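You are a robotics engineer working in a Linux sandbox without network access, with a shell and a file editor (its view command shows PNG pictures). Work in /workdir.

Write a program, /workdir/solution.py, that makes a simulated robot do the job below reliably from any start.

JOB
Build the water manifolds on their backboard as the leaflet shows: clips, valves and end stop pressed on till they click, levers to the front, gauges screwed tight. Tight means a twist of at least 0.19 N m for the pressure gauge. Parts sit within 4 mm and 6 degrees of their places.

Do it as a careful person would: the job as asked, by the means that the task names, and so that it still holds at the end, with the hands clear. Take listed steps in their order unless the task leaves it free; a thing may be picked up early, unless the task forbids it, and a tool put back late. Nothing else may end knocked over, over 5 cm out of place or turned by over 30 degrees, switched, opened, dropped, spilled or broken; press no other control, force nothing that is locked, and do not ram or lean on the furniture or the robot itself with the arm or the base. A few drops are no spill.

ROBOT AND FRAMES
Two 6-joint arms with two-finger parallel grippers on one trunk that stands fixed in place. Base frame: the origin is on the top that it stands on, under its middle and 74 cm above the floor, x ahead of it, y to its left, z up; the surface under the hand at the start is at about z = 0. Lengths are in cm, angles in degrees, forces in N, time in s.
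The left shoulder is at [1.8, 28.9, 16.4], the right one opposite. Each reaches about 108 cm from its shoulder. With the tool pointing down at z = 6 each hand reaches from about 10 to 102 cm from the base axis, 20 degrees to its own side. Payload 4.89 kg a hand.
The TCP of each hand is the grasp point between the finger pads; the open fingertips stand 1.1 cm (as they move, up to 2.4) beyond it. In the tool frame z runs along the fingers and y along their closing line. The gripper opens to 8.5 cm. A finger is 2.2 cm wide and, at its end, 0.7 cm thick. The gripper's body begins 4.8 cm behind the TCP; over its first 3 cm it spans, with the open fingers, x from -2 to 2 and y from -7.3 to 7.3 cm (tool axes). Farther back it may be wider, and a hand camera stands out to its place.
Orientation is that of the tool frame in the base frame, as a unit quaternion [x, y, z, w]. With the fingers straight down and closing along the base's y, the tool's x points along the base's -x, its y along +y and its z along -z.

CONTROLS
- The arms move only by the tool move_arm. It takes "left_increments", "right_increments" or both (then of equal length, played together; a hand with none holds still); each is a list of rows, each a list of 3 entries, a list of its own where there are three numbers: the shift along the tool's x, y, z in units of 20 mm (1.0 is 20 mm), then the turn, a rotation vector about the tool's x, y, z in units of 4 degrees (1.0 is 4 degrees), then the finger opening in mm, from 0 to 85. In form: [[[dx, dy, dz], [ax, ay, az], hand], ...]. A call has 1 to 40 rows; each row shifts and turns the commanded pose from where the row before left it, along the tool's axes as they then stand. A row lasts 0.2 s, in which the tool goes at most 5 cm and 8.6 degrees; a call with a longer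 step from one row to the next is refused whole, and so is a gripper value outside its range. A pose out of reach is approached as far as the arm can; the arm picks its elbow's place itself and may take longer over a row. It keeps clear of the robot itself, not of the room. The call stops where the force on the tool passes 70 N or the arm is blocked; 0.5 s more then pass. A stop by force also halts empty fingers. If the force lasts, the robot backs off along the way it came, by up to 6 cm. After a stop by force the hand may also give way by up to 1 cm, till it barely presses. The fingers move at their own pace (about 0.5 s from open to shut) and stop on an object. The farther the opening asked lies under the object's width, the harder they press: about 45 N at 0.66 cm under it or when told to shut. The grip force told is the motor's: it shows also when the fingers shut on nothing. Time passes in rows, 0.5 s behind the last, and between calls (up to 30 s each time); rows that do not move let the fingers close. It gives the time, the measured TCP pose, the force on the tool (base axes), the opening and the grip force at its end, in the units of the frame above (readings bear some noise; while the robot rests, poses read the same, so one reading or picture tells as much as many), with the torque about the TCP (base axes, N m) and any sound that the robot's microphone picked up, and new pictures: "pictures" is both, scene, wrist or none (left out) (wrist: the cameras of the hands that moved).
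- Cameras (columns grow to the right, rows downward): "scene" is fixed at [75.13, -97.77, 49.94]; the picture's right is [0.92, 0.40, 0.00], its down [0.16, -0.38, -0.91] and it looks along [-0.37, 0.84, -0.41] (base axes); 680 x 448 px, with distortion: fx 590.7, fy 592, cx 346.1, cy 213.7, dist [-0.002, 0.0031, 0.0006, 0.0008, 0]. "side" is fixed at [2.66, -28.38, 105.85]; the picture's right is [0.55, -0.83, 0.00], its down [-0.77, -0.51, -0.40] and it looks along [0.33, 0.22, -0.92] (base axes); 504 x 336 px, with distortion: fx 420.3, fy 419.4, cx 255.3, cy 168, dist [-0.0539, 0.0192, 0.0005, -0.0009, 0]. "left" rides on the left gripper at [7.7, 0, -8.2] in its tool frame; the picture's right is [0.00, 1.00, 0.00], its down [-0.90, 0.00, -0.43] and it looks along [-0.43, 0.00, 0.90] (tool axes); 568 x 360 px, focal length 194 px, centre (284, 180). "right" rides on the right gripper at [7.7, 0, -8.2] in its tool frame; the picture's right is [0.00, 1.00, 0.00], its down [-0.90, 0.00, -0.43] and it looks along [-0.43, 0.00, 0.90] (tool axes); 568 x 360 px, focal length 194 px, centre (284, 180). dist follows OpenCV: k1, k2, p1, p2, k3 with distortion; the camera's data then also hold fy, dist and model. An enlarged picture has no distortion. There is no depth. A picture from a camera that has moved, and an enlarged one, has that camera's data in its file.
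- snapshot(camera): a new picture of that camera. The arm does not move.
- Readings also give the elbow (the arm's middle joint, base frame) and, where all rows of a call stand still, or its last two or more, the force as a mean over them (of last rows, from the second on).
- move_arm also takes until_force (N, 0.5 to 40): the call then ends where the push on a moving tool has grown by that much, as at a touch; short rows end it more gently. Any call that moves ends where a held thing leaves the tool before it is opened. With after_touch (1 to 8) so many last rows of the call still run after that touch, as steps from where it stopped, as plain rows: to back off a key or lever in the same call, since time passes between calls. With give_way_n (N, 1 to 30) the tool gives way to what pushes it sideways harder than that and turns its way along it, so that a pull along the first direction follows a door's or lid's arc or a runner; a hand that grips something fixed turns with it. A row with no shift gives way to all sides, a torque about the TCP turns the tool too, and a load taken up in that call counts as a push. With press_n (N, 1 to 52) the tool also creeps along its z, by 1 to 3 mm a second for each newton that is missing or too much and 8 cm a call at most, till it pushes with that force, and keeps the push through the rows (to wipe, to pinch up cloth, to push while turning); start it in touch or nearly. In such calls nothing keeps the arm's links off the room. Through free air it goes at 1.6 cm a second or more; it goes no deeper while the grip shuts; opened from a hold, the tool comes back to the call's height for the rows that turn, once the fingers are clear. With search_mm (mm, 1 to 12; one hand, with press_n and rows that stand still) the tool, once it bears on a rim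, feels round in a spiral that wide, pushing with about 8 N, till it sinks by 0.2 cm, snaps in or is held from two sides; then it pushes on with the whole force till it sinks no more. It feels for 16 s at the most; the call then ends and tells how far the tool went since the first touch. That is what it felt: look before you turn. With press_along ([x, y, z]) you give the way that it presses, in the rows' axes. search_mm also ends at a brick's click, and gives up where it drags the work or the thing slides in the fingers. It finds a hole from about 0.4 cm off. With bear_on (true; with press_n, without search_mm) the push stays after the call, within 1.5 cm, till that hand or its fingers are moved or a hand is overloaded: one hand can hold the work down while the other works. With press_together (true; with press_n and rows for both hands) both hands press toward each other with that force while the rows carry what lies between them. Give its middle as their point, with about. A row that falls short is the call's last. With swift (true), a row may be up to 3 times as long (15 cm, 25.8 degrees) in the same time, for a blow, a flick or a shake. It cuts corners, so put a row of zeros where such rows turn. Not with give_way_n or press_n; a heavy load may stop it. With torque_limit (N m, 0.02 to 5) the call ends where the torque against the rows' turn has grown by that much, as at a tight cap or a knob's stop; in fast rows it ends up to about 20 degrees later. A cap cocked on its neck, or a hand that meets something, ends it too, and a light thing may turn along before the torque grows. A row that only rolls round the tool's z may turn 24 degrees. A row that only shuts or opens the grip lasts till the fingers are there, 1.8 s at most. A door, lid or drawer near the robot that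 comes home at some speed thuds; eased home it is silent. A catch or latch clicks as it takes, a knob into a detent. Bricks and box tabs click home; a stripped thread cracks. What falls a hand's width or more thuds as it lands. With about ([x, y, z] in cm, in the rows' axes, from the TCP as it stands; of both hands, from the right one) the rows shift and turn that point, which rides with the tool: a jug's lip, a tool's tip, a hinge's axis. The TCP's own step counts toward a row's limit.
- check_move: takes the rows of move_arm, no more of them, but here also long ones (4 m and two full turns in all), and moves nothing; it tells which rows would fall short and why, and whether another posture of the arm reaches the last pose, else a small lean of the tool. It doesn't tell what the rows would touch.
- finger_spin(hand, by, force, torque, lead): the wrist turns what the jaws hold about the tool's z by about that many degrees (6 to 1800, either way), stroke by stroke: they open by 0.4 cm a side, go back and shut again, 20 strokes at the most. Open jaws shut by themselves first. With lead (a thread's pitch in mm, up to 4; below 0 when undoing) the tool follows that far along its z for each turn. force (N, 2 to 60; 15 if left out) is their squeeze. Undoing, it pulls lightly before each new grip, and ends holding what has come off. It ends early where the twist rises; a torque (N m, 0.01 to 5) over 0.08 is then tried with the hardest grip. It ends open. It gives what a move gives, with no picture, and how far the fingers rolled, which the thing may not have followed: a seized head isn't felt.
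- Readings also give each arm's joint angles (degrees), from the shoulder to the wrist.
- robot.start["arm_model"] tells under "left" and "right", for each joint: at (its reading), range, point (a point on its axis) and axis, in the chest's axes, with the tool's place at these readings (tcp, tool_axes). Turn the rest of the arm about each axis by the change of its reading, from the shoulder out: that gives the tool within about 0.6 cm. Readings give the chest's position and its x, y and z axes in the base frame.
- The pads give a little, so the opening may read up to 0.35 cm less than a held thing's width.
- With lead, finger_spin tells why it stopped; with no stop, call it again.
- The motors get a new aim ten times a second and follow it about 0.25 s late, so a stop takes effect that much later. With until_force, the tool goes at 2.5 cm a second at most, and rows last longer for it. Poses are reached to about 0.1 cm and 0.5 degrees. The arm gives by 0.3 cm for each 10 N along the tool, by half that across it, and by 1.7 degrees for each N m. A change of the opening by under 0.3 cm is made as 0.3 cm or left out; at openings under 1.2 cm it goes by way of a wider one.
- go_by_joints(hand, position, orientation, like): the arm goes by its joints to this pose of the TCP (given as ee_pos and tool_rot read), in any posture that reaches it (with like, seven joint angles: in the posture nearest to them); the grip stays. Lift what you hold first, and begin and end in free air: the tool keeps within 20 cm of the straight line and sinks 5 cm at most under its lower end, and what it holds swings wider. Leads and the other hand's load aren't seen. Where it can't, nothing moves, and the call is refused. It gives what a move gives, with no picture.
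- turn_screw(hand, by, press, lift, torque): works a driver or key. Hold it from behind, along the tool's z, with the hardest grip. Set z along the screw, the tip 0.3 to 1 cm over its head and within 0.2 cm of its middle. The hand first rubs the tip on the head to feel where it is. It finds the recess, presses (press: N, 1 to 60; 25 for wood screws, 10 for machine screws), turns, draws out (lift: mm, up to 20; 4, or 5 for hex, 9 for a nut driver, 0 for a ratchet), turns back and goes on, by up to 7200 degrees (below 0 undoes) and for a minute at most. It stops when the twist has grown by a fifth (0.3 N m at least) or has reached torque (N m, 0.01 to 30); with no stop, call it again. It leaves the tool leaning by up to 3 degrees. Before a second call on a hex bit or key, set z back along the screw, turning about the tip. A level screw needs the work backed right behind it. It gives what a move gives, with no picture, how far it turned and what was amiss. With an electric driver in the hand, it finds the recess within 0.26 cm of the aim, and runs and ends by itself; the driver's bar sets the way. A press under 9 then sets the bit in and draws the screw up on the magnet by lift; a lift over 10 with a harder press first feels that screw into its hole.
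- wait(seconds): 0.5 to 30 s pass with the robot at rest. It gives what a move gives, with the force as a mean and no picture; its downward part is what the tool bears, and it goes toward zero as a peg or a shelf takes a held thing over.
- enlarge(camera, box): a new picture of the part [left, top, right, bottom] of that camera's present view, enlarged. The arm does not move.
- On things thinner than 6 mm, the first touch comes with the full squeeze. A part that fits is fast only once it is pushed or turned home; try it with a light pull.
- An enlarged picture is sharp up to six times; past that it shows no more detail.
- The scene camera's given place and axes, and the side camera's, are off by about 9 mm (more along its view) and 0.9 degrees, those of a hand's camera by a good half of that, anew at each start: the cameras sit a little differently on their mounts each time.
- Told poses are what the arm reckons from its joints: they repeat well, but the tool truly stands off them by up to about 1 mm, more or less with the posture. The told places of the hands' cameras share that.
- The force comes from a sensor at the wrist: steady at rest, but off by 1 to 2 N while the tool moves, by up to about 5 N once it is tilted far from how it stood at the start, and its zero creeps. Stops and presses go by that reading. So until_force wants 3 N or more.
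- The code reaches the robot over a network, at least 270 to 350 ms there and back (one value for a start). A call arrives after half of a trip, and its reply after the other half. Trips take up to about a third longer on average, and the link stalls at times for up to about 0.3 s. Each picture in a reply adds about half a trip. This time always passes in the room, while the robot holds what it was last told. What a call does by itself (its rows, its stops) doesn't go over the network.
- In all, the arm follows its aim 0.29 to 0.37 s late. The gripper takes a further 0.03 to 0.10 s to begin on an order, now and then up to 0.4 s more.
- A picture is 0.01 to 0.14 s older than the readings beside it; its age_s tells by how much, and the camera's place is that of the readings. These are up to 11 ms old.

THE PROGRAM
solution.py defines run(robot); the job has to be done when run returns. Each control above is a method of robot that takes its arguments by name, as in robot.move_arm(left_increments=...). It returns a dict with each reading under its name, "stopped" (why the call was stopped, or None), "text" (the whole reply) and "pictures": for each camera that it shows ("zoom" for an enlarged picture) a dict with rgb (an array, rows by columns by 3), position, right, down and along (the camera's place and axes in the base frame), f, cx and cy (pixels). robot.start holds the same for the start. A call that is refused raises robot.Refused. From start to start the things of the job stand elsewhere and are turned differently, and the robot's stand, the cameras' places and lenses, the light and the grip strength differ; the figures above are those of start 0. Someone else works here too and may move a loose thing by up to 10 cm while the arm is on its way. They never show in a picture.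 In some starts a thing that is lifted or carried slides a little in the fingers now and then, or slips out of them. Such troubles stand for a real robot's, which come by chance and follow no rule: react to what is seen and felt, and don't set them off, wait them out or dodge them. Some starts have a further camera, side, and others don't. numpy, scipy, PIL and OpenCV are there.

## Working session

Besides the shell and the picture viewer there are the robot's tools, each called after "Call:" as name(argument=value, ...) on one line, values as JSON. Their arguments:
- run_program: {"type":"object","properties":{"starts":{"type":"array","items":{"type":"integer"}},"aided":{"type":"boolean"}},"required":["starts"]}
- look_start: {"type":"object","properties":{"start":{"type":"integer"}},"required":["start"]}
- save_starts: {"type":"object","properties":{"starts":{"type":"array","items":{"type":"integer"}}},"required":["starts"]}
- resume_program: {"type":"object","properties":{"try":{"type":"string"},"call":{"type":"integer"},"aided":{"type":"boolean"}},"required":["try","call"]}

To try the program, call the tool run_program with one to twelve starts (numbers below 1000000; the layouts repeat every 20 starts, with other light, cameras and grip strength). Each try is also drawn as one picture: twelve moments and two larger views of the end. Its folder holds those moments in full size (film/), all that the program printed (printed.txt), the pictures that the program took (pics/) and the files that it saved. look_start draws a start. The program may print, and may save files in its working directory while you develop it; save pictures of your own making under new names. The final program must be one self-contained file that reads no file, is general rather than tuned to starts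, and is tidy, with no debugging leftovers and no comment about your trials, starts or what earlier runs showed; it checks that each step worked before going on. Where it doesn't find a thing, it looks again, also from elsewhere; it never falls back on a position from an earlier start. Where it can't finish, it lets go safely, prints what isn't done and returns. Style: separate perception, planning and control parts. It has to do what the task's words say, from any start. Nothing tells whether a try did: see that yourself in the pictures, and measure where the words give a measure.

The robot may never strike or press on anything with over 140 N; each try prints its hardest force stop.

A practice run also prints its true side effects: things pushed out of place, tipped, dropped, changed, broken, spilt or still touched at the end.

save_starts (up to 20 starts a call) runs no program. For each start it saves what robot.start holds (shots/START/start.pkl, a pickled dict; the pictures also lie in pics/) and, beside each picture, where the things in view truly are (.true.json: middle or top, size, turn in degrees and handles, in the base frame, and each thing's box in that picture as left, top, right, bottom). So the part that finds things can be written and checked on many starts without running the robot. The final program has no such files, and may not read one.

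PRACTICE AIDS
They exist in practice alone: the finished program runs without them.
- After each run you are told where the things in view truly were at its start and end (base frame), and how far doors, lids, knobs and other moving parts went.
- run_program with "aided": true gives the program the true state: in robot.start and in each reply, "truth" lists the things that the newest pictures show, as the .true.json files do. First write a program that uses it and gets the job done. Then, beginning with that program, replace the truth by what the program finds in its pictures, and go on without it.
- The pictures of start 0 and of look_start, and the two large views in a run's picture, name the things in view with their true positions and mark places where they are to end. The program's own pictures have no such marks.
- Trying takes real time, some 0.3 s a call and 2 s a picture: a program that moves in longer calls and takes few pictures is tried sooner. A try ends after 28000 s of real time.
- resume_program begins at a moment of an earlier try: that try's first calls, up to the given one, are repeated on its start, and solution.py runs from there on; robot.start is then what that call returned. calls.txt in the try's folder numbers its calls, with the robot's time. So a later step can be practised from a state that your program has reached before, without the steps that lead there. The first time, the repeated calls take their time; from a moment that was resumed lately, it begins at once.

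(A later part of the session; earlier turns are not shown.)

```bash
cd /workdir && cat dev/src/30_planning.py
```

```text
# ======================================================================================
# Planning
# ======================================================================================

ROOMY, SNUG = 1.6, 0.1                       # the clearances kept on the way and at a grasp
ARM_ROOM = 1.0                               # and that of the arm's links
BERTH = 4.0                                  # and that between the two arms
SLACK = 0.8                                  # by how much a way may fall short of these where there is no other
HOVER = 9.0                                  # the height over a grasp from which the hand comes down
SKYLINE = 12.5                               # long ways lead over any loose thing, wherever it stands
FULLY_OPEN = 8.5


class Linkage:
    """The kinematics of one arm, from the robot's own description of it."""
    HOME = np.array([0.0, 0, 0, 90, 90, 90, 0])
    UPPER_ARM, ARM = slice(11), slice(28)    # which of its balls cover the upper arm, and all but the hand
    MOVING = slice(5, None)                  # and which can be moved out of the way

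    def __init__(self, model, chest):
        self.at, self.range = np.array(model["at"]), np.array(model["range"])
        self.points, self.axes = apply(chest, model["point"]), np.array(model["axis"]) @ chest[:3, :3].T
        axes = Rotation.from_matrix(np.transpose(model["tool_axes"])).as_matrix()
        self.tool = chest @ pose(model["tcp"], axes)
        self.base = self.points[0]

    def forward(self, angles):
        """The tool's pose, and a point on each joint's axis with its direction."""
        frame, points, axes = np.eye(4), [], []
        for point, axis, angle in zip(self.points, self.axes, angles - self.at):
            points.append(apply(frame, point))
            axes.append(frame[:3, :3] @ axis)
            rotation = spin(axis * angle)
            frame = frame @ pose(point - rotation @ point, rotation)
        return frame @ self.tool, np.array(points), np.array(axes)

    def solve(self, goal):
        """The joint angles for a tool pose, with the elbow up and the wrist unflipped; None if there are none."""
        angles = self.HOME.copy()
        tool = self.forward(angles)[0]
        wrist = apply(goal, (0, 0, -24))
        angles[0] = wrap(heading(wrist - self.base) - heading(tool[:3, 3] - self.base)) * self.axes[0, 2]
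        tool, _, axes = self.forward(angles)
        angles[6] = wrap(heading(goal[:, 1]) - heading(tool[:, 1])) * axes[6, 2]
        for _ in range(25):
            tool, points, axes = self.forward(angles)
            error = np.append(goal[:3, 3] - tool[:3, 3], rotation_vector(goal[:3, :3] @ tool[:3, :3].T))
            if np.abs(error).max() < 0.01:
                angles[6] = wrap(angles[6])
                return angles
            jacobian = np.hstack([np.radians(np.cross(axes, tool[:3, 3] - points)), axes])
            step = jacobian @ np.linalg.solve(jacobian.T @ jacobian + 1e-4 * np.eye(6), error)
            angles += step / max(1.0, np.abs(step).max() / 25)
        return None

    def balls(self, angles):
        """Balls (x, y, z, radius) that cover the arm from its shoulder to its hand."""
        tool, (hub, shoulder, _, elbow, *wrist), _ = self.forward(angles)
        palm, neck, camera = apply(tool, ((0, 0, -4), (0, 0, -11), (8, 0, -11)))
        links = ((hub, hub + 1.1 * (shoulder - hub), 7.0, 3), (shoulder, elbow + shoulder - hub, 6.0, 8),
                 (elbow + shoulder - hub, elbow, 6.5, 3), (elbow, wrist[0], 5.5, 8), (wrist[0], wrist[1], 5.5, 3),
                 (wrist[1], wrist[2], 5.5, 3), (wrist[2], palm, 5.5, 5), (neck, camera, 3.0, 2))
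        return np.vstack([np.linspace((*a, radius), (*b, radius), count) for a, b, radius, count in links])

    def allows(self, angles, slack=0.0):
        """Whether a posture keeps off the joints' ends and off the wrist's dead points."""
        if angles is None:
            return False
        spare = np.minimum(angles - self.range[:, 0], self.range[:, 1] - angles)[np.ptp(self.range, axis=1) > 0]
        return min(spare.min(), 74 - abs(angles[5] - 90), angles[3] - 8) > 4 - 3 * slack

    def strain(self, angles):
        """How awkward a posture is: 0 for a half-bent elbow and an unwound wrist."""
        return ((angles[3] - 95) / 60) ** 2 * 0.5 + (angles[6] / 175) ** 2 * 0.5 + ((angles[5] - 90) / 60) ** 2 * 0.3


def box_corners(boxes):
    return boxes[:, (0, 1, 2), np.array(list(itertools.product((0, 1), repeat=3)))].reshape(-1, 3)


def box_gap(tool, boxes, points):
    """The least distance from each point to boxes in the tool frame; below zero it lies in one."""
    local = apply(inverse(tool), points)[:, None]
    beyond = np.maximum(boxes[..., 0] - local, local - boxes[..., 1])
    return np.min(np.linalg.norm(np.maximum(beyond, 0), axis=2) + np.minimum(beyond.max(2), 0), axis=1)


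def ball_gap(first, second):
    return np.min(cdist(first[:, :3], second[:, :3]) - first[:, 3:] - second[:, 3])


class Room:
    """The obstacles round the arms, for asking how far a hand or an arm keeps from them."""

    def __init__(self, bench, *left_out):
        self.bench = bench
        points = np.vstack([[(0, 0, 0)], *(apply(t.pose, skin(t.kind.shape)) for t in bench.things(*left_out))])
        self.for_arm, self.for_hand = cKDTree(points), cKDTree(np.vstack([points, skin(TRUNK)]))

    def gap(self, tool, boxes):
        """The least distance from boxes in the tool frame to anything, as far as it is under ROOMY."""
        low, high = boxes[..., 0], boxes[..., 1]
        tips = apply(tool, box_corners(boxes))
        gap = min(ROOMY, np.min(tips[:, 2] - SLAB * self.bench.over_slab(tips)), self.bench.wall_gap(tips).min() - 2)
        reach = np.linalg.norm(high - low, axis=1) / 2 + ROOMY
        for k, near in enumerate(self.for_hand.query_ball_point(apply(tool, (low + high) / 2), reach)):
            if near:
                gap = min(gap, box_gap(tool, boxes[k:k + 1], self.for_hand.data[near]).min())
        return gap

    def is_bare(self, frame, footprint):
        """Whether a box that stands on the bench has room all round."""
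        ground = apply(frame, np.linspace(footprint[0, :, 0], footprint[0, :, 1], 5))
        near = self.for_hand.query_ball_point(frame[:3, 3], np.linalg.norm(footprint) + ROOMY)
        return (self.bench.wall_gap(ground).min() > 4
                and np.all(box_gap(frame, footprint, self.for_hand.data[near]) > ROOMY))

    def arm_gap(self, balls, tool, boxes):
        """The least distance from an arm to anything, or from its hand to its own upper arm."""
        arm, upper = balls[Linkage.ARM], balls[Linkage.UPPER_ARM]
        gaps = (self.for_arm.query(arm[:, :3])[0], self.bench.wall_gap(arm[:, :3]) - 2, arm[:, 2])
        return min(np.min(gaps - arm[:, 3]), np.min(box_gap(tool, boxes, upper[:, :3]) - upper[:, 3]))


@dataclass(eq=False)
class Limb:
    """What planning needs to know of an arm."""
    side: str
    linkage: Linkage
    mount: np.ndarray

    def boxes(self, opening, load=None):
        """Boxes round the hand and round its load, a thing whose pose is given in the tool frame."""
        boxes = hand_boxes(opening, self.mount[:3, 3])
        if load is None:
            return boxes
        points = apply(load.pose, corners(load.kind.shape))
        return np.vstack([boxes, [np.column_stack([points.min(0), points.max(0)])]])

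    def effort(self, tool, room, load=None):
        """How awkward it is for the arm to hold this pose; infinite where it can't."""
        angles = self.linkage.solve(tool)
        if (not self.linkage.allows(angles)
                or room.arm_gap(self.linkage.balls(angles), tool, self.boxes(5, load)) <= ARM_ROOM):
            return np.inf
        trespass = max(46 - np.linalg.norm((tool[:3, 3] - self.linkage.base * (1, -1, 1))[:2]), 0)
        return self.linkage.strain(angles) + trespass / 8

    def access(self, tool, opening, room, load=None):
        """How awkward it is for the arm to come to this pose along its fingers, or to leave it so."""
        hover = backed(tool, HOVER)
        if room.gap(hover, self.boxes(opening)) < ROOMY - SLACK:
            return np.inf
        return (self.effort(tool, room, load) + self.effort(hover, room, load)) / 2

    def swept(self, poses, load=None):
        """Balls that cover the arm and its load in all these poses."""
        postures = [angles for angles in map(self.linkage.solve, poses) if angles is not None]
        balls = [self.linkage.balls(angles) for angles in postures]
        if load is not None:
            points = skin(load.kind.shape)
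            points = points[np.unique((points / 3).round(), axis=0, return_index=True)[1]]
            balls += [np.column_stack([apply(tool @ load.pose, points), np.full(len(points), 2.0)]) for tool in poses]
        return np.vstack(balls)


def raised(tool, by):
    return shift(z=by) @ tool


def backed(tool, by):
    return tool @ shift(z=-by)


def sweep(limb, start, end, spare, slack, cramped):
    """The tool's poses as the joints turn evenly from one pose to another; None if it isn't clear.

    spare(tool, balls) tells the room to spare at the hand, at the arm, and toward the other arm.
    From a cramped start it is enough that none of them gets less than it has been.
    """
    first, last = limb.linkage.solve(start), limb.linkage.solve(end)
    if first is None or not limb.linkage.allows(last, slack):
        return None
    poses, least = [], np.where((cramped, cramped, True), -np.inf, -slack)
    for angles in np.linspace(first, last, int(np.abs((last - first) * (2, 2, 0, 2, 1, 1, 1)).max() / 6) + 2):
        poses.append(limb.linkage.forward(angles)[0])
        gaps = spare(poses[-1], limb.linkage.balls(angles))
        if np.any(gaps < least):
            return None
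        least = np.maximum(least, np.minimum(gaps - (0.2, 0.2, 1.0), -slack))
    return poses


def routes(limb, start, goal, room, boxes, other=None):
    """Clear ways between two poses: up, across (turning early or late) and down; roomy and low ones first."""
    def spare(tool, balls):
        return np.array([room.gap(tool, boxes) - ROOMY, room.arm_gap(balls, tool, boxes) - ARM_ROOM,
                         0.0 if other is None else ball_gap(balls, other) - BERTH])

    level = min(start[2, 3], goal[2, 3])
    if np.linalg.norm((goal - start)[:2, 3]) > 8:
        drops = [tool[2, 3] - apply(tool, box_corners(boxes))[:, 2].min() for tool in (start, goal)]
        level = max(level, SKYLINE + max(drops))
    stages = [(slack, False, rise) for slack in (0.0, SLACK) for rise in (0, 2, 4, 7, 11, 16, 22, 30)]
    stages += [(SLACK, True, rise) for rise in (11, 22, 4)]
    bends = [(late, 0.0) for late in (0.0, 0.5, 1.0)] + [(0.3, aside) for aside in (18, -18)] * (other is not None)
    for (slack, cramped, rise), (late, aside) in itertools.product(stages, bends):
        first, last = (raised(tool, max(level + rise - tool[2, 3], 0)) for tool in (start, goal))
        if min(room.gap(tool, boxes) for tool in ([last] if cramped else [first, last])) < ROOMY - slack:
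            continue
        way = (last - first)[:3, 3]
        middle = shift(*(late * way + aside * unit(np.cross(way, Z)))) @ first
        before = sweep(limb, first, middle, spare, slack, cramped) if late else [first]
        after = before and sweep(limb, middle, last, spare, slack, cramped)
        if after:
            yield [[first], before[1:] + after[1:], [goal]]


def viewpoint(limb, target, height, yaw, aside=0.0):
    """The tool pose whose camera looks down on the target from this height, clear of the fingers."""
    tool = downward((0, 0, 0), yaw)
    eye = target + apply(tool, (0.2 * height, aside, -height))
    return shift(*(eye - apply(tool, limb.mount[:3, 3]))) @ tool


def stereo_choices(limbs, target, height, room, yaw=None):
    """Pairs of viewpoints over a target, or else beside it; the easiest first, or those nearest a heading."""
    for slants in ((0.0,), (-0.6, 0.6)):
        choices = []
        for limb, way, lift, slant in itertools.product(limbs, range(0, 360, 30), (0, 8, 16), slants):
            pair = [viewpoint(limb, target, height + lift, way, (slant + side) * height) for side in (-0.2, 0.2)]
            if min(room.gap(tool, limb.boxes(FULLY_OPEN)) for tool in pair) >= ROOMY:
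                effort = max(limb.effort(tool, room) for tool in pair)
                choices.append((effort + lift / 4 + (0 if yaw is None else abs(wrap(way - yaw)) / 45), limb, pair))
        choices.sort(key=lambda choice: choice[0])
        for limb in dict.fromkeys(choice[1] for choice in choices):
            yield from [choice[1:] for choice in choices if choice[1] is limb and np.isfinite(choice[0])][:5]


def parking_choices(limb, swept, room):
    """High poses for an idle arm with their distance from the other arm's way, the most fitting first."""
    outward, choices = np.sign(limb.linkage.base[1]), []
    workplace = np.array([(*room.bench.board.centre[:2], z, 20) for z in (10, 30, 50)])
    for bearing, (radius, height) in itertools.product(range(-45, 121, 15), ((36, 42), (30, 54), (26, 64))):
        place = limb.linkage.base * (1, 1, 0) + radius * spin(Z * outward * bearing) @ X + height * Z
        tool = downward(place, 180 + outward * bearing)
        if room.bench.wall_gap(place[None])[0] > 12 and np.isfinite(limb.effort(tool, room)):
            balls = limb.swept([tool])
            gap = ball_gap(balls[Linkage.MOVING], swept)
            merit = min(gap, 10) + 0.3 * min(ball_gap(balls, workplace), 10) - 0.02 * abs(bearing) - 0.03 * height
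            choices.append((merit, gap, tool))
    return [choice[1:] for choice in sorted(choices, key=lambda choice: -choice[0])]


@dataclass
class Grasp:
    """A way for a hand to take a thing."""
    limb: Limb
    tool: np.ndarray
    width: float
    opening: float
    cost: float

    def load(self, thing):
        return Thing(thing.kind, inverse(self.tool) @ thing.pose)


def free_opening(limb, tool, width, room):
    """The opening that leaves the fingers most room round a thing of this width, and that room."""
    return max(((min(room.gap(tool, limb.boxes(width + play)), 0.8 * play), width + play)
                for play in (1.4, 1.0, 0.7, 0.5)), key=lambda option: option[0])[::-1]


def tightness(gap):
    return 4 * max(0.6 - gap, 0)


def rate_grasps(limbs, candidates, room):
    """Those of the (tool, width, cost) candidates that a hand can take, the best first."""
    grasps = []
    for (tool, width, cost), limb in itertools.product(candidates, limbs):
        opening, gap = free_opening(limb, tool, width, room)
        if gap >= SNUG and room.gap(tool, limb.boxes(width)) >= SNUG - 0.05:
            grasps.append(Grasp(limb, tool, width, opening, cost + limb.access(tool, opening, room) + tightness(gap)))
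    return sorted((grasp for grasp in grasps if np.isfinite(grasp.cost)), key=lambda grasp: grasp.cost)


def grips_from_above(thing):
    return [(thing.pose @ downward(np.add(grip.tips, Z * tip_reach(grip.width)), yaw), grip.width, 1.5 * rank)
            for rank, grip in enumerate(thing.kind.grips) for yaw in grip.yaws]


def pinch(thing, tips):
    """How the fingers shut on a thing with their tips at this pose: (tool, width, cost), or None if they can't."""
    points = apply(inverse(tips) @ thing.pose, skin(thing.kind.shape))
    points = points[np.abs(points[:, 0]) < 2.2]
    inset = np.min((1.1, thing.kind.girth + 1, 1.9) - np.abs(points + (0, 0, 1.9)), axis=1)
    near = np.abs(points[:, 1]) < thing.kind.girth
    between, well_between = points[near & (inset > -0.05)], points[near & (inset > 0.25)]
    if len(well_between) < 4:
        return None
    low, high = between[:, 1].min(), between[:, 1].max()
    width = high - low
    contacts = [between[np.abs(between[:, 1] - side) < 0.08][:, ::2] for side in (low, high)]
    skew = max(cdist(*contacts).min() - 0.3, 0) / max(width, 0.1)
    step = np.array([0, (low + high) / 2, -tip_reach(width)])
    hand = np.array([*finger_boxes(width + 0.4), palm_box(width)])
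    if width < 0.7 or skew > 0.45 or box_gap(pose(step), hand, points).min() < 0.1:
        return None
    return tips @ pose(step), width, 4 * skew + 3 * (width - np.ptp(well_between[:, 1]))


def closing_lines(thing):
    """Directions along which the fingers might shut on a thing, each with a cost for meeting it askew."""
    up = thing.pose[:3, 2]
    lines = [(unit(np.cross(up, Z)), 0.0)] if 5 < thing.lean < 175 else []
    lines += [(axis, 0.0) for axis in ([up] if thing.kind.round else thing.pose[:3, :3].T) if abs(axis[2]) < 0.75]
    for way in (spin(Z * yaw) @ X for yaw in range(0, 180, 15)):
        lines.append((way, 0.1 + 6 * abs(way @ up) * np.sqrt(1.001 - (way @ up) ** 2) + 1.5 * (not thing.kind.round)))
    return [(sign * line, cost) for line, cost in lines for sign in (1, -1)]


def slant(tool):
    """A cost for a hand that doesn't point down, and more for fingers that stand one above the other."""
    return (angle_between(tool[:3, 2], -Z) / 57) ** 3 + 1.5 * tool[2, 1] ** 2


def pinches(thing, limb, room, pitches):
    """For each closing line and pitch of the hand, the best (tool, width, cost) by which to take a fallen thing."""
    handles = list(enumerate(apply(thing.pose, thing.kind.handles)))
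    for (line, askew), pitch in itertools.product(closing_lines(thing), pitches):
        across = unit(np.cross(line, -Z))
        axes = np.column_stack([across, line, np.cross(across, line)]) @ spin(Y * pitch)
        options = []
        for (rank, handle), depth in itertools.product(handles, (0.9, 0.6, 0.35, 0.1, -0.3)):
            extra = askew + 0.2 * rank + 1.2 * (0.9 - depth)
            found = None if any(extra > option[2] for option in options) else pinch(
                thing, pose(handle + depth * axes[:, 2], axes))
            if found is not None:
                tool, width, cost = found
                gap = room.gap(tool, limb.boxes(width + 0.5))
                if gap >= SNUG:
                    options.append((tool, width, cost + extra + tightness(gap)))
        if options:
            yield min(options, key=lambda option: option[2])


@lru_cache(maxsize=None)
def toppling(kind):
    """Ways in which gravity may point in a kind's frame, the leans at which it then comes to rest, and its falls."""
    middle = np.average([solid.centre for solid in kind.shape], axis=0,
                        weights=[np.prod(solid.high - solid.low) for solid in kind.shape])
    arms = corners(kind.shape)[ConvexHull(corners(kind.shape)).vertices] - middle
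    start = down = unit(np.random.default_rng(0).normal(size=(3000, 3)))
    for _ in range(300):
        foot = arms[np.argmax(down @ arms.T, axis=1)]
        down = unit(down - 0.04 * unit(foot - np.sum(foot * down, axis=1, keepdims=True) * down))
    return start, np.degrees(np.arccos(-down[:, 2])), np.max(start @ arms.T, axis=1) - np.max(down @ arms.T, axis=1)


def unrest(kind, rotation):
    """A cost for letting go of a thing with this rotation: for the lean it will end with, and for its fall."""
    downs, leans, falls = toppling(kind)
    near = downs @ -rotation[2] > np.cos(np.radians(14))
    return leans[near].mean() / 25 + 0.5 * falls[near].mean()


def turnings(thing, tool, boxes):
    """The (cost, rotation) in which a hand that took a thing at this pose can best set it down."""
    upward = unit(np.cross(thing.pose[:3, 2], Z))
    turns = [upward * thing.lean * share for share in (1, 0.85, 0.7, 0.55, 0.4, 0.25, 0)]
    turns += [tool[:3, 1] * angle for angle in range(-135, 136, 15)] + [tool[:3, 0] * a for a in (-40, -25, 25, 40)]
    body, hand = apply(thing.pose, corners(thing.kind.shape)), apply(tool, box_corners(boxes))
    options = [(np.inf, None)]
    for way in map(spin, turns):
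        turned = pose(rotation=way) @ tool
        if np.min(hand @ way[2]) > np.min(body @ way[2]) + 0.15 and turned[2, 2] < -0.25:
            rotation = way @ thing.pose[:3, :3]
            exact = angle_between(rotation[:, 2], Z) < 0.1
            options.append((unrest(thing.kind, rotation) + slant(turned) - 0.8 * exact, rotation))
    return min(options, key=lambda option: option[0])


def at_rest(thing, rotation):
    """The thing's pose with this rotation, its middle over the origin and its foot on the bench."""
    frame = pose(rotation=rotation)
    centre = apply(frame, bounds(thing.kind.shape)[0])
    return shift(-centre[0], -centre[1], -apply(frame, corners(thing.kind.shape))[:, 2].min()) @ frame


def free_spots(bench, thing, room):
    """Other bare places, inside the ground on which things have been seen to rest; the most open first."""
    slab = apply(bench.board.pose, corners(BOARD.shape))[:, :2]
    hull = ConvexHull(np.vstack([slab, *bench.footing])).equations
    grid = apply(bench.board.pose, [(x, y, 0) for x in range(-48, 49, 4) for y in range(-32, 13, 4)])
    grid = grid[np.all(grid[:, :2] @ hull[:, :2].T + hull[:, 2] < 2, axis=1) & ~bench.over_slab(grid, 3)]
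    space, away = room.for_hand.query(grid + Z)[0], np.linalg.norm(grid - thing.centre, axis=1)
    merit = np.minimum(space, 10) + 0.3 * np.minimum(np.linalg.norm(grid, axis=1), 34) - 0.05 * away
    order = np.argsort(-merit)
    return grid[order][(space[order] > 3) & (away[order] > 5)][:20]


def deliveries(grasp, load, goals, room, gap):
    """Those goals for a held thing at which the hand can let go of it, the easiest first."""
    options = []
    for goal in goals:
        tool = goal @ inverse(load.pose)
        clear = room.gap(tool, grasp.limb.boxes(grasp.width + 1.0))
        if clear >= gap:
            options.append((grasp.limb.access(tool, grasp.width + 1.0, room, load) + 2 * max(1.0 - clear, 0), goal))
    return [goal for cost, goal in sorted(options, key=lambda option: option[0]) if np.isfinite(cost)]


def mounting_plans(limbs, thing, seat, room):
    """(grasp, goal) pairs that bring a thing to its seat, if it is upright enough."""
    if thing.lean > 50:
        return
    yaws = range(0, 360, 30) if thing.kind.round else (0, 180) if thing.kind is CLIP else (0,)
    for grasp in rate_grasps(limbs, grips_from_above(thing), room):
        for goal in deliveries(grasp, grasp.load(thing), [seat @ turn(Z, yaw) for yaw in yaws], room, SNUG)[:2]:
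            yield grasp, goal


def setting_down(grasp, load, rotation, spots, room):
    """Poses on bare spots in which a held thing can be left with this rotation, in any heading."""
    length = np.argmax(np.ptp(corners(load.kind.shape), axis=0))
    rest = at_rest(load, spin(-Z * heading(rotation[:, length])) @ rotation)
    points = apply(rest, corners(load.kind.shape))
    footprint = np.array([np.column_stack([points.min(0), points.max(0)])])
    yaws = heading(room.bench.board.pose[:, 0]) + np.arange(0, 360, 30 if load.radius < 10 else 15)
    for spot in spots:
        frames = [shift(*spot) @ turn(Z, yaw) for yaw in yaws]
        goals = [frame @ rest for frame in frames if room.is_bare(frame, footprint)]
        yield from deliveries(grasp, load, goals, room, 0.1)[:2]


def clearing_plans(limbs, thing, bench, room):
    """(grasp, goal) pairs that bring a thing to a bare spot; those first that leave it most nearly upright."""
    spots = free_spots(bench, thing, room)
    for pitches in (range(-60, 61, 15), (-37, -23, -8, 8, 23, 37)):
        options = []
        for tool, width, cost in pinches(thing, limbs[0], room, pitches):
            remains, rotation = turnings(thing, tool, limbs[0].boxes(width + 1.0))
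            if rotation is not None:
                options.append((cost + slant(tool) + remains, (tool, width, cost), rotation))
        for _, candidate, rotation in sorted(options, key=lambda option: option[0]):
            for grasp in rate_grasps(limbs, [candidate], room):
                for goal in itertools.islice(setting_down(grasp, grasp.load(thing), rotation, spots, room), 3):
                    yield grasp, goal


def in_trough(thing, board):
    """Whether a thing lies low between the places of the two manifolds."""
    return np.all(np.abs(apply(inverse(board.pose), thing.centre)) < (SADDLE_X, 3, CLIP_Z))


def ways_out(thing, room):
    """Level shifts that take a hemmed-in thing to where a hand has more room, the best first."""
    board, points = room.bench.board.pose, apply(thing.pose, skin(thing.kind.shape))
    if in_trough(thing, room.bench.board):
        x, y, _ = apply(inverse(board) @ thing.pose, thing.kind.handles[-1])
        ways = ((OPEN_X - x, -y, 0), (OPEN_X - x, 0, 0), (0, -y, 0), (3, 0, 0))
        return [board[:3, :3] @ way for way in ways if np.linalg.norm(way) > 0.3]
    walls = room.for_hand.data[room.for_hand.data[:, 2] > points[:, 2].min() + 0.5]
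    gaps, nearest = cKDTree(walls).query(points)
    away = unit(np.sum((points - walls[nearest]) / (gaps[:, None] + 0.3) ** 3, axis=0) * (1, 1, 0))
    return [4 * away, 2 * away]


def dragging_plans(limbs, thing, room):
    """(limb, tool, way) for shut fingertips to rest on a low thing and draw it along, the best first."""
    points = apply(thing.pose, skin(thing.kind.shape))
    crests = [points[np.argmax(points[:, 2] - 3 * np.linalg.norm(points[:, :2] - handle[:2], axis=1) ** 2)]
              for handle in apply(thing.pose, thing.kind.handles)]
    yaws = heading(room.bench.board.pose[:, 0]) + np.arange(0, 360, 45)
    stances = [(0, 0), *((side * pitch, side) for side in (1, -1) for pitch in (0, 7, 14, 22, 30))]
    for way in ways_out(thing, room) if np.ptp(points[:, 2]) < 6 else ():
        options = []
        for crest, yaw, (pitch, edge), limb in itertools.product(crests, yaws, stances, limbs):
            tool = downward(crest, yaw, pitch) @ shift(x=0.8 * edge, z=-tip_reach(SHUT))
            stations = (shift(*(share * way - 0.2 * Z)) @ tool for share in np.linspace(0, 1, 7))
            if all(room.gap(station, limb.boxes(SHUT)) > 0 for station in stations):
                off_centre = 0.3 * np.linalg.norm(crest - thing.centre)
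                cost = tightness(room.gap(tool, limb.boxes(SHUT))) + abs(edge) + off_centre
                options.append((cost + limb.access(tool, FULLY_OPEN, room), limb, tool))
        options.sort(key=lambda option: option[0])
        yield from [(limb, tool, way) for cost, limb, tool in options if np.isfinite(cost)][:6]


def neighbours(bench, thing, seat):
    """The other loose things that stand close enough to a thing or to its seat to hinder a hand, nearest first."""
    def apart(other):
        return cdist(apply(other.pose, skin(other.kind.shape)), [thing.centre, seat[:3, 3]]).min()

    return sorted((other for other in bench.loose if other is not thing and apart(other) < 8), key=apart)
```

```bash
cd /workdir && cat dev/wrap.py && cat dev/rp.py && cat dev/t16.py && cat dev/tr.sh dev/sum.sh
```

```text
# ---------------- dev only ----------------
import pickle, time, traceback, builtins
np.set_printoptions(precision=2, suppress=True, linewidth=200)
_trace = []; _log = dict(views=[], events=[]); _st = dict(n=0, t=0, truth=[], b=None)
def _t(*a):
    _trace.append('[%d %.0fs] ' % (_st['n'], _st['t']) + ' '.join(str(x) for x in a))
def _th(t):
    return None if t is None else '%s c=%s yaw=%.1f lean=%.1f s=%.2f' % (t.kind.name, t.centre.round(2), heading(t.pose[:, 0]), t.lean, t.score)
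def _pk(t): return None if t is None else (t.kind.name, t.pose.copy(), t.score)
def _snap(b): return dict(board=_pk(b.board), leaflet=_pk(b.leaflet), block=_pk(b.block), loose=[_pk(t) for t in b.loose], mounted=[_pk(t) for t in b.mounted], footing=list(b.footing))
def _near(c):
    T = [t for t in _st['truth'] if np.linalg.norm(np.array(t['centre']) - c) < 4 and 'block' not in t['name']]
    return [(t['name'][:6], t['centre'], t['yaw'], t['tilt']) for t in sorted(T, key=lambda t: np.linalg.norm(np.array(t['centre']) - c))[:1]]
class _Robot:
    def __init__(s, r):
        s._r = r; s.start = dict(r.start); s.Refused = r.Refused
        if 'left' not in s.start.get('pictures', {}):
            s.start['pictures'] = {h: r.snapshot(camera=h)['pictures'][h] for h in ('left', 'right')}
            s.start.update({k: v for k, v in r.wait(seconds=0.5).items() if k != 'pictures'})
            s.start.setdefault('arm_model', {'left': {'at': [-25.63, 6.82, 0.0, 89.56, 96.4, 89.98, -25.64], 'range': [[-170.0, 170.0], [-95.0, 112.0], [0.0, 0.0], [2.0, 164.0], [-66.0, 273.0], [-170.0, 170.0], [-175.0, 175.0]], 'point': [[6.0, 42.0, 0.0], [11.97, 29.56, 0.0], [11.97, 29.56, 0.0], [10.86, 43.55, 42.2], [45.98, 60.4, 37.84], [51.47, 48.95, 37.84], [60.49, 53.27, 27.84]], 'axis': [[0.0, 0.0, -1.0], [-0.4325, 0.9016, 0.0], [0.0, 0.0, 0.0], [-0.4325, 0.9016, 0.0], [0.4325, -0.9016, 0.0], [0.9016, 0.4325, 0.0003], [-0.0004, 0.0002, 1.0]], 'slides': [False, False, False, False, False, False, False], 'tcp': [60.5, 53.27, 13.64], 'tool_axes': [[-1.0, 0.0002, -0.0004], [0.0002, 1.0, -0.0002], [0.0004, -0.0002, -1.0]]}, 'right': {'at': [35.96, 1.62, 0.0, 84.77, 86.43, 89.95, 36.08], 'range': [[-170.0, 170.0], [-95.0, 112.0], [0.0, 0.0], [2.0, 164.0], [-66.0, 273.0], [-170.0, 170.0], [-175.0, 175.0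]], 'point': [[6.0, -42.0, 0.0], [-2.1, -30.83, 0.0], [-2.1, -30.83, 0.0], [6.56, -40.73, 42.49], [38.23, -17.75, 44.96], [30.77, -7.47, 44.96], [38.86, -1.59, 34.96]], 'axis': [[0.0, 0.0, 1.0], [-0.5873, 0.8094, 0.0], [0.0, 0.0, 0.0], [-0.5873, 0.8094, 0.0], [0.5873, -0.8094, 0.0], [-0.8094, -0.5873, -0.0007], [0.0001, 0.0011, -1.0]], 'slides': [False, False, False, False, False, False, False], 'tcp': [38.86, -1.57, 20.76], 'tool_axes': [[-1.0, 0.002, -0.0001], [0.002, 1.0, 0.0011], [0.0001, 0.0011, -1.0]]}})
    def __getattr__(s, name):
        def f(**k):
            try: r = getattr(s._r, name)(**k)
            except s.Refused as e:
                _t('REFUSED', name, str(e)[:200]); raise
            _st['n'] += 1; _st['t'] = r.get('time_s', _st['t'])
            if r.get('truth'): _st['truth'] = r['truth']
            h = k.get('hand') or ('left' if 'left_increments' in k else 'right')
            o = {a: b for a, b in k.items() if 'increments' not in a and a not in ('box', 'camera', 'hand', 'press_along')}
            if name == 'check_move':
                if 'fall short' in r['text']: _t('   check:', r['text'][:5], r['text'][r['text'].find('(row'):][:70])
            elif name not in ('enlarge', 'snapshot') and (o or r['stopped'] or r.get('heard')):
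                _t('  ', name[:6], h[0], o, 'p', r[h + '_ee_pos'], 'F', r[h + '_contact_force'], 'M', r[h + '_moment'], 'w', r[h + '_gripper_width'], r.get('heard') or '', str(r['stopped'] or '').replace('the force on the tool changed by as much as was asked; the ', 'touch ')[:(22 if o.get('until_force') else 90)], [(a, r[a]) for a in r if a.startswith(('fingers', 'search', 'felt'))] or '')
            return r
        return f
_vi = View.__init__
def _view_init(s, picture, tool, opening, mount, joints):
    _vi(s, picture, tool, opening, mount, joints); s.id = len(_log['views'])
    _log['views'].append(dict(png=cv2.imencode('.jpg', picture['rgb'], [cv2.IMWRITE_JPEG_QUALITY, 96, cv2.IMWRITE_JPEG_SAMPLING_FACTOR, cv2.IMWRITE_JPEG_SAMPLING_FACTOR_444])[1], f=picture['f'], cx=picture['cx'], cy=picture['cy'], tool=tool, opening=opening, mount=mount, joints=joints, call=_st['n'], truth=_st['truth'], bench=_snap(_st['b'].bench) if _st['b'] else None))
View.__init__ = _view_init
def _hook(cls, name, after=None, before=None):
    g = getattr(cls, name)
    def f(*a, **k):
        if before: before(*a, **k)
        r = g(*a, **k)
        if after: after(r, *a, **k)
        return r
    setattr(cls, name, f)
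_nv = lambda: 'v%d' % (len(_log['views']) - 1)
_hook(Builder, '__init__', lambda r, s, robot: _st.update(b=s))
_hook(Builder, 'find_board', lambda r, s, a: _t('board', _nv(), _th(s.bench.board)))
_hook(Builder, 'find_leaflet', lambda r, s: _t('leaflet', _nv(), _th(s.bench.leaflet)))
_hook(Builder, 'calibrate', lambda r, s, a: _t('calib', a.side, _nv(), a.mount[:3, 3], 'off', a.offset, _th(s.bench.board)))
_hook(Builder, 'get_ready', lambda r, s: [_t('   known', _th(t)) for t in [s.bench.block] + s.bench.loose])
_hook(Builder, 'scan', lambda r, s, p, span, *a, **k: _t(' scan', r[1].side, _nv(), np.round(p), round(span), 'loose', len(s.bench.loose)))
_hook(Builder, 'deliver', before=lambda s, step: _t('== attempt', step.name))
_hook(Builder, 'inspect', lambda r, s, t, a: _t(' inspect', _th(r[0]), _near(r[0].centre)))
_hook(Builder, 'pick', lambda r, s, t, g, v: _t(' picked', _nv(), g.limb.side, 'd', r.centre - g.limb.load.centre, 's %.2f' % r.score, 'w %.2f/%.2f open %.1f cost %.1f' % (g.limb.opening, g.width, g.opening, g.cost), 'hdg %.0f tilt %.0f' % (heading(g.tool[:, 0]), angle_between(g.tool[:3, 2], -Z)), _near(t.centre)))
_sih, _slip = sight_in_hand, slip_in_hand
def slip_in_hand(view, before, pads):
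    r = _slip(view, before, pads)
    _t('  slip', _nv(), 'd', apply(r, before.centre) - before.centre, 'rot', rotation_vector(r[:3, :3]).round(1), 's0 %.2f' % before.score, 'nominal', before.centre, _near(before.centre))
    return r
_hook(Builder, 'carry', lambda r, s, a, g, f: _t(' carried; tool', r[:3, 3]))
_hook(Builder, 'sight_at_seat', lambda r, s, step: _t(' seat', _nv(), r and np.round(deviation(r, s.seat(step)), 2), r and round(r.score, 2), _near(Thing(step.kind, s.seat(step)).centre), 'ideal', Thing(step.kind, s.seat(step)).centre))
_hook(Pilot, 'travel', lambda r, s, a, g, right_of_way=True: (not right_of_way or not r) and _t('  ', 'travel' if right_of_way else 'park', a.side, g[:3, 3].round(), 'ok' if r else 'NO'))
_hook(Builder, 'review', lambda r, s: _t('REVIEW', _nv(), [x.name for x in s.steps if x.thing is None]))
_run = run
def print(*a):
    _t('PRINT', *a); 'not done' in a[0] or 'all steps' in a[0] or 'Traceback' in a[0] and builtins.print(*a)
    if a[0].startswith(('not done', 'all steps')): builtins.print(a[0][:60], '| setbacks', sum('PRINT' in l for l in _trace) - 1)
def run(robot):
    c = time.process_time()
    try: _run(_Robot(robot))
    except Exception:
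        print(traceback.format_exc()[-900:])
    builtins.print('cpu %.0fs views %d' % (time.process_time() - c, len(_log['views'])))
    open('trace.txt', 'w').write('\n'.join(_trace).replace('np.float64', '') + '\n'); pickle.dump(_log, open('log.pkl', 'wb'))
def _twist(r, s, torque, lead):
    if r and _st['truth']:
        s.set_opening(SHUT); m = s.reading('moment')[2]
        s.send([[[0, 0, 0], [0, 0, .25], 0]] + [[[0, 0, 0], [0, 0, 0], 0]] * 2); _t('  TWIST %.2f' % (s.reading('moment')[2] - m))
_hook(Arm, 'screw', _twist)

_hook(Builder, 'drag', lambda r, s, t: _t(' DRAG', r, _th(t)))
_hook(Builder, 'put_down', before=lambda s, a, tool: _t(' put_down', _th(Thing(a.load.kind, tool @ a.load.pose)), 'tilt %.0f' % angle_between(tool[:3, 2], -Z)))
if DROP:
    _rng = np.random.default_rng(); _dr = dict(mode=None, done={})
    _carry, _send = Builder.carry, Arm.send
    def _spill(a, rows):
        rows = [[r[0], r[1], min(85, 10 * a.opening + 25)] for r in rows]; load, a.load = a.load, None
        _t('DROP', load.kind.name, _dr['mode'], 'at', apply(inverse(_st['b'].bench.board.pose), (a.tool @ load.pose)[:3, 3])); _dr['mode'] = None
        _send(a, rows); a.stay(3); a.load = load; a.stay(1)
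    def _send2(a, rows, **o):
        if _dr['mode'] == 'way' and a.load is not None and not o and len(rows) > 2 and np.hypot(*(a.tool[:3, :3] @ np.sum([r[0] for r in rows], 0))[:2]) > 2:
            k = int(_rng.integers(1, len(rows))); _send(a, rows[:k]); _spill(a, (rows[k:] + [[[0, 0, 0], [0, 0, 0], 0]] * 2)[:2])
        return _send(a, rows, **o)
    def _carry2(s, a, goal, first):
        step = s.open_steps()[0]; key = step.name
        if key not in _dr['done'] and any(w in key for w in DROP[2]):
            _dr['done'][key] = 1
            if _rng.random() < DROP[0]: _dr['mode'] = _rng.choice(DROP[1])
        tool = _carry(s, a, goal, first)
        if _dr['mode'] == 'trough' and step.on is not None:
            y = apply(inverse(s.bench.board.pose), goal[:3, 3])[1]
            a.move([raised(a.tool, 5)]); a.move([shift(*(s.bench.board.pose[:3, 1] * -y + _rng.normal(size=3) * (.8, .8, 0))) @ a.tool @ turn(Y, _rng.uniform(-20, 20))])
        elif _dr['mode']: a.move([shift(*(_rng.normal(size=3) * (.3, .3, 0))) @ a.tool])
        if _dr['mode']: _spill(a, [[[0, 0, 0], [0, 0, 0], 0]] * 2)
        return tool
    Builder.carry, Arm.send = _carry2, _send2
"""offline replay of runs/X/log.pkl"""
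import sys, pickle, numpy as np, cv2
sys.path.insert(0, '/workdir/dev')
from sol import *
from mont import mont
np.set_printoptions(precision=2, suppress=True, linewidth=200)
KINDS = {k.name: k for k in [BOARD, BLOCK, LEAFLET, *KIT]}
def load(run):
    return pickle.load(open(f'/workdir/runs/{run}/log.pkl', 'rb'))['views']
def view(L, i, mount=None):
    d = L[i]
    return View(dict(rgb=cv2.imdecode(d['png'], 1), f=d['f'], cx=d['cx'], cy=d['cy']), d['tool'], d['opening'], d['mount'] if mount is None else mount, d.get('joints', np.zeros((0,3))))
def unp(t): return None if t is None else Thing(KINDS[t[0]], t[1], t[2])
def bench(L, i):
    b = L[i]['bench']
    return Bench(unp(b['board']), unp(b['leaflet']), unp(b['block']), [unp(t) for t in b['loose']], [unp(t) for t in b['mounted']], list(b['footing']))
def th(t):
    return None if t is None else '%-13s c=%s yaw=%.1f lean=%.1f s=%.2f' % (t.kind.name, t.centre.round(2), heading(t.pose[:, 0]), t.lean, t.score)
def pic(v, things=(), text='', scale=1):
    im = cv2.resize(v.rgb[..., ::-1].copy(), None, fx=scale, fy=scale, interpolation=cv2.INTER_CUBIC)
    things = [t for t in things if t is not None]
    for t in things:
        line = seen_outline(v, t, [o for o in things if o is not t])[0]
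        for p in (v.project(line.points) + .5) * scale - .5:
            cv2.circle(im, tuple(int(round(x)) for x in p), 0 if scale == 1 else 1, (0, 255, 0), -1)
    cv2.putText(im, text, (4, 16), 0, .5, (0, 255, 255), 1)
    return im
from rp import *
import time
L=load('038_start202')
st=pickle.load(open('/workdir/shots/2/start.pkl','rb'))
class R: start=st
link=Link(R)
for i in (123,143):
    b=bench(L,i); P=Pilot(link,b); t=[t for t in b.loose if t.kind is VALVE['blue']][0]; room=Room(b,t)
    print(th(t),'axis',t.pose[:3,2], 'spots',free_spots(b,t,room)[:,:2].round().tolist())
    opts=[]
    for tool,width,cost in pinches(t,P.arms[0],room,range(-60,61,15)):
        rem,rot=turnings(t,tool,P.arms[0].boxes(width+1))
        if rot is not None: opts.append((cost+slant(tool)+rem,(tool,width,cost),rot,rem))
    for c,cand,rot,rem in sorted(opts,key=lambda o:o[0])[:24]:
        out=[]
        for arm in P.arms:
            g=rate_grasps([arm],[cand],room)
            out.append(len(list(itertools.islice(setting_down(g[0],g[0].load(t),rot,free_spots(b,t,room),room),3))) if g else None)
        print('  %.1f rem %.1f lean->%.0f tilt %.0f hdg %.0f w %.1f'%(c,rem,angle_between(rot[:,2],Z),angle_between(cand[0][:3,2],-Z),heading(cand[0][:,0]),cand[1]),out)
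#!/bin/bash
# tr.sh RUN FROM [N] : trace from the first line matching FROM
R=$(ls -d /workdir/runs/*$1* | tail -1); grep -v -e known -e ' park ' -e 'carried' $R/trace.txt | sed -n "/$2/,\$p" | sed -e "s/move_a //; s/'until_force'/uf/; s/stopped in row.*(rig/touch/; s/stopped in row.*(lef/touch/; s/  */ /g" | cut -c1-${W:-210} | head -${3:-60}
#!/bin/bash
# sum.sh NNN : setbacks and oddities of all runs of a batch
for R in /workdir/runs/$1_*; do echo "# $(basename $R) $(grep -c search_mm $R/trace.txt) searches, $(grep -c 'check:' $R/trace.txt) checks; twist $(grep TWIST $R/trace.txt | awk '{print $4}' | xargs)"; grep -e PRINT -e REFUSED -e SLID -e "REVIEW.*'" $R/trace.txt | grep -v "all steps" | cut -c1-${W:-170} | head -${2:-8}; done
```

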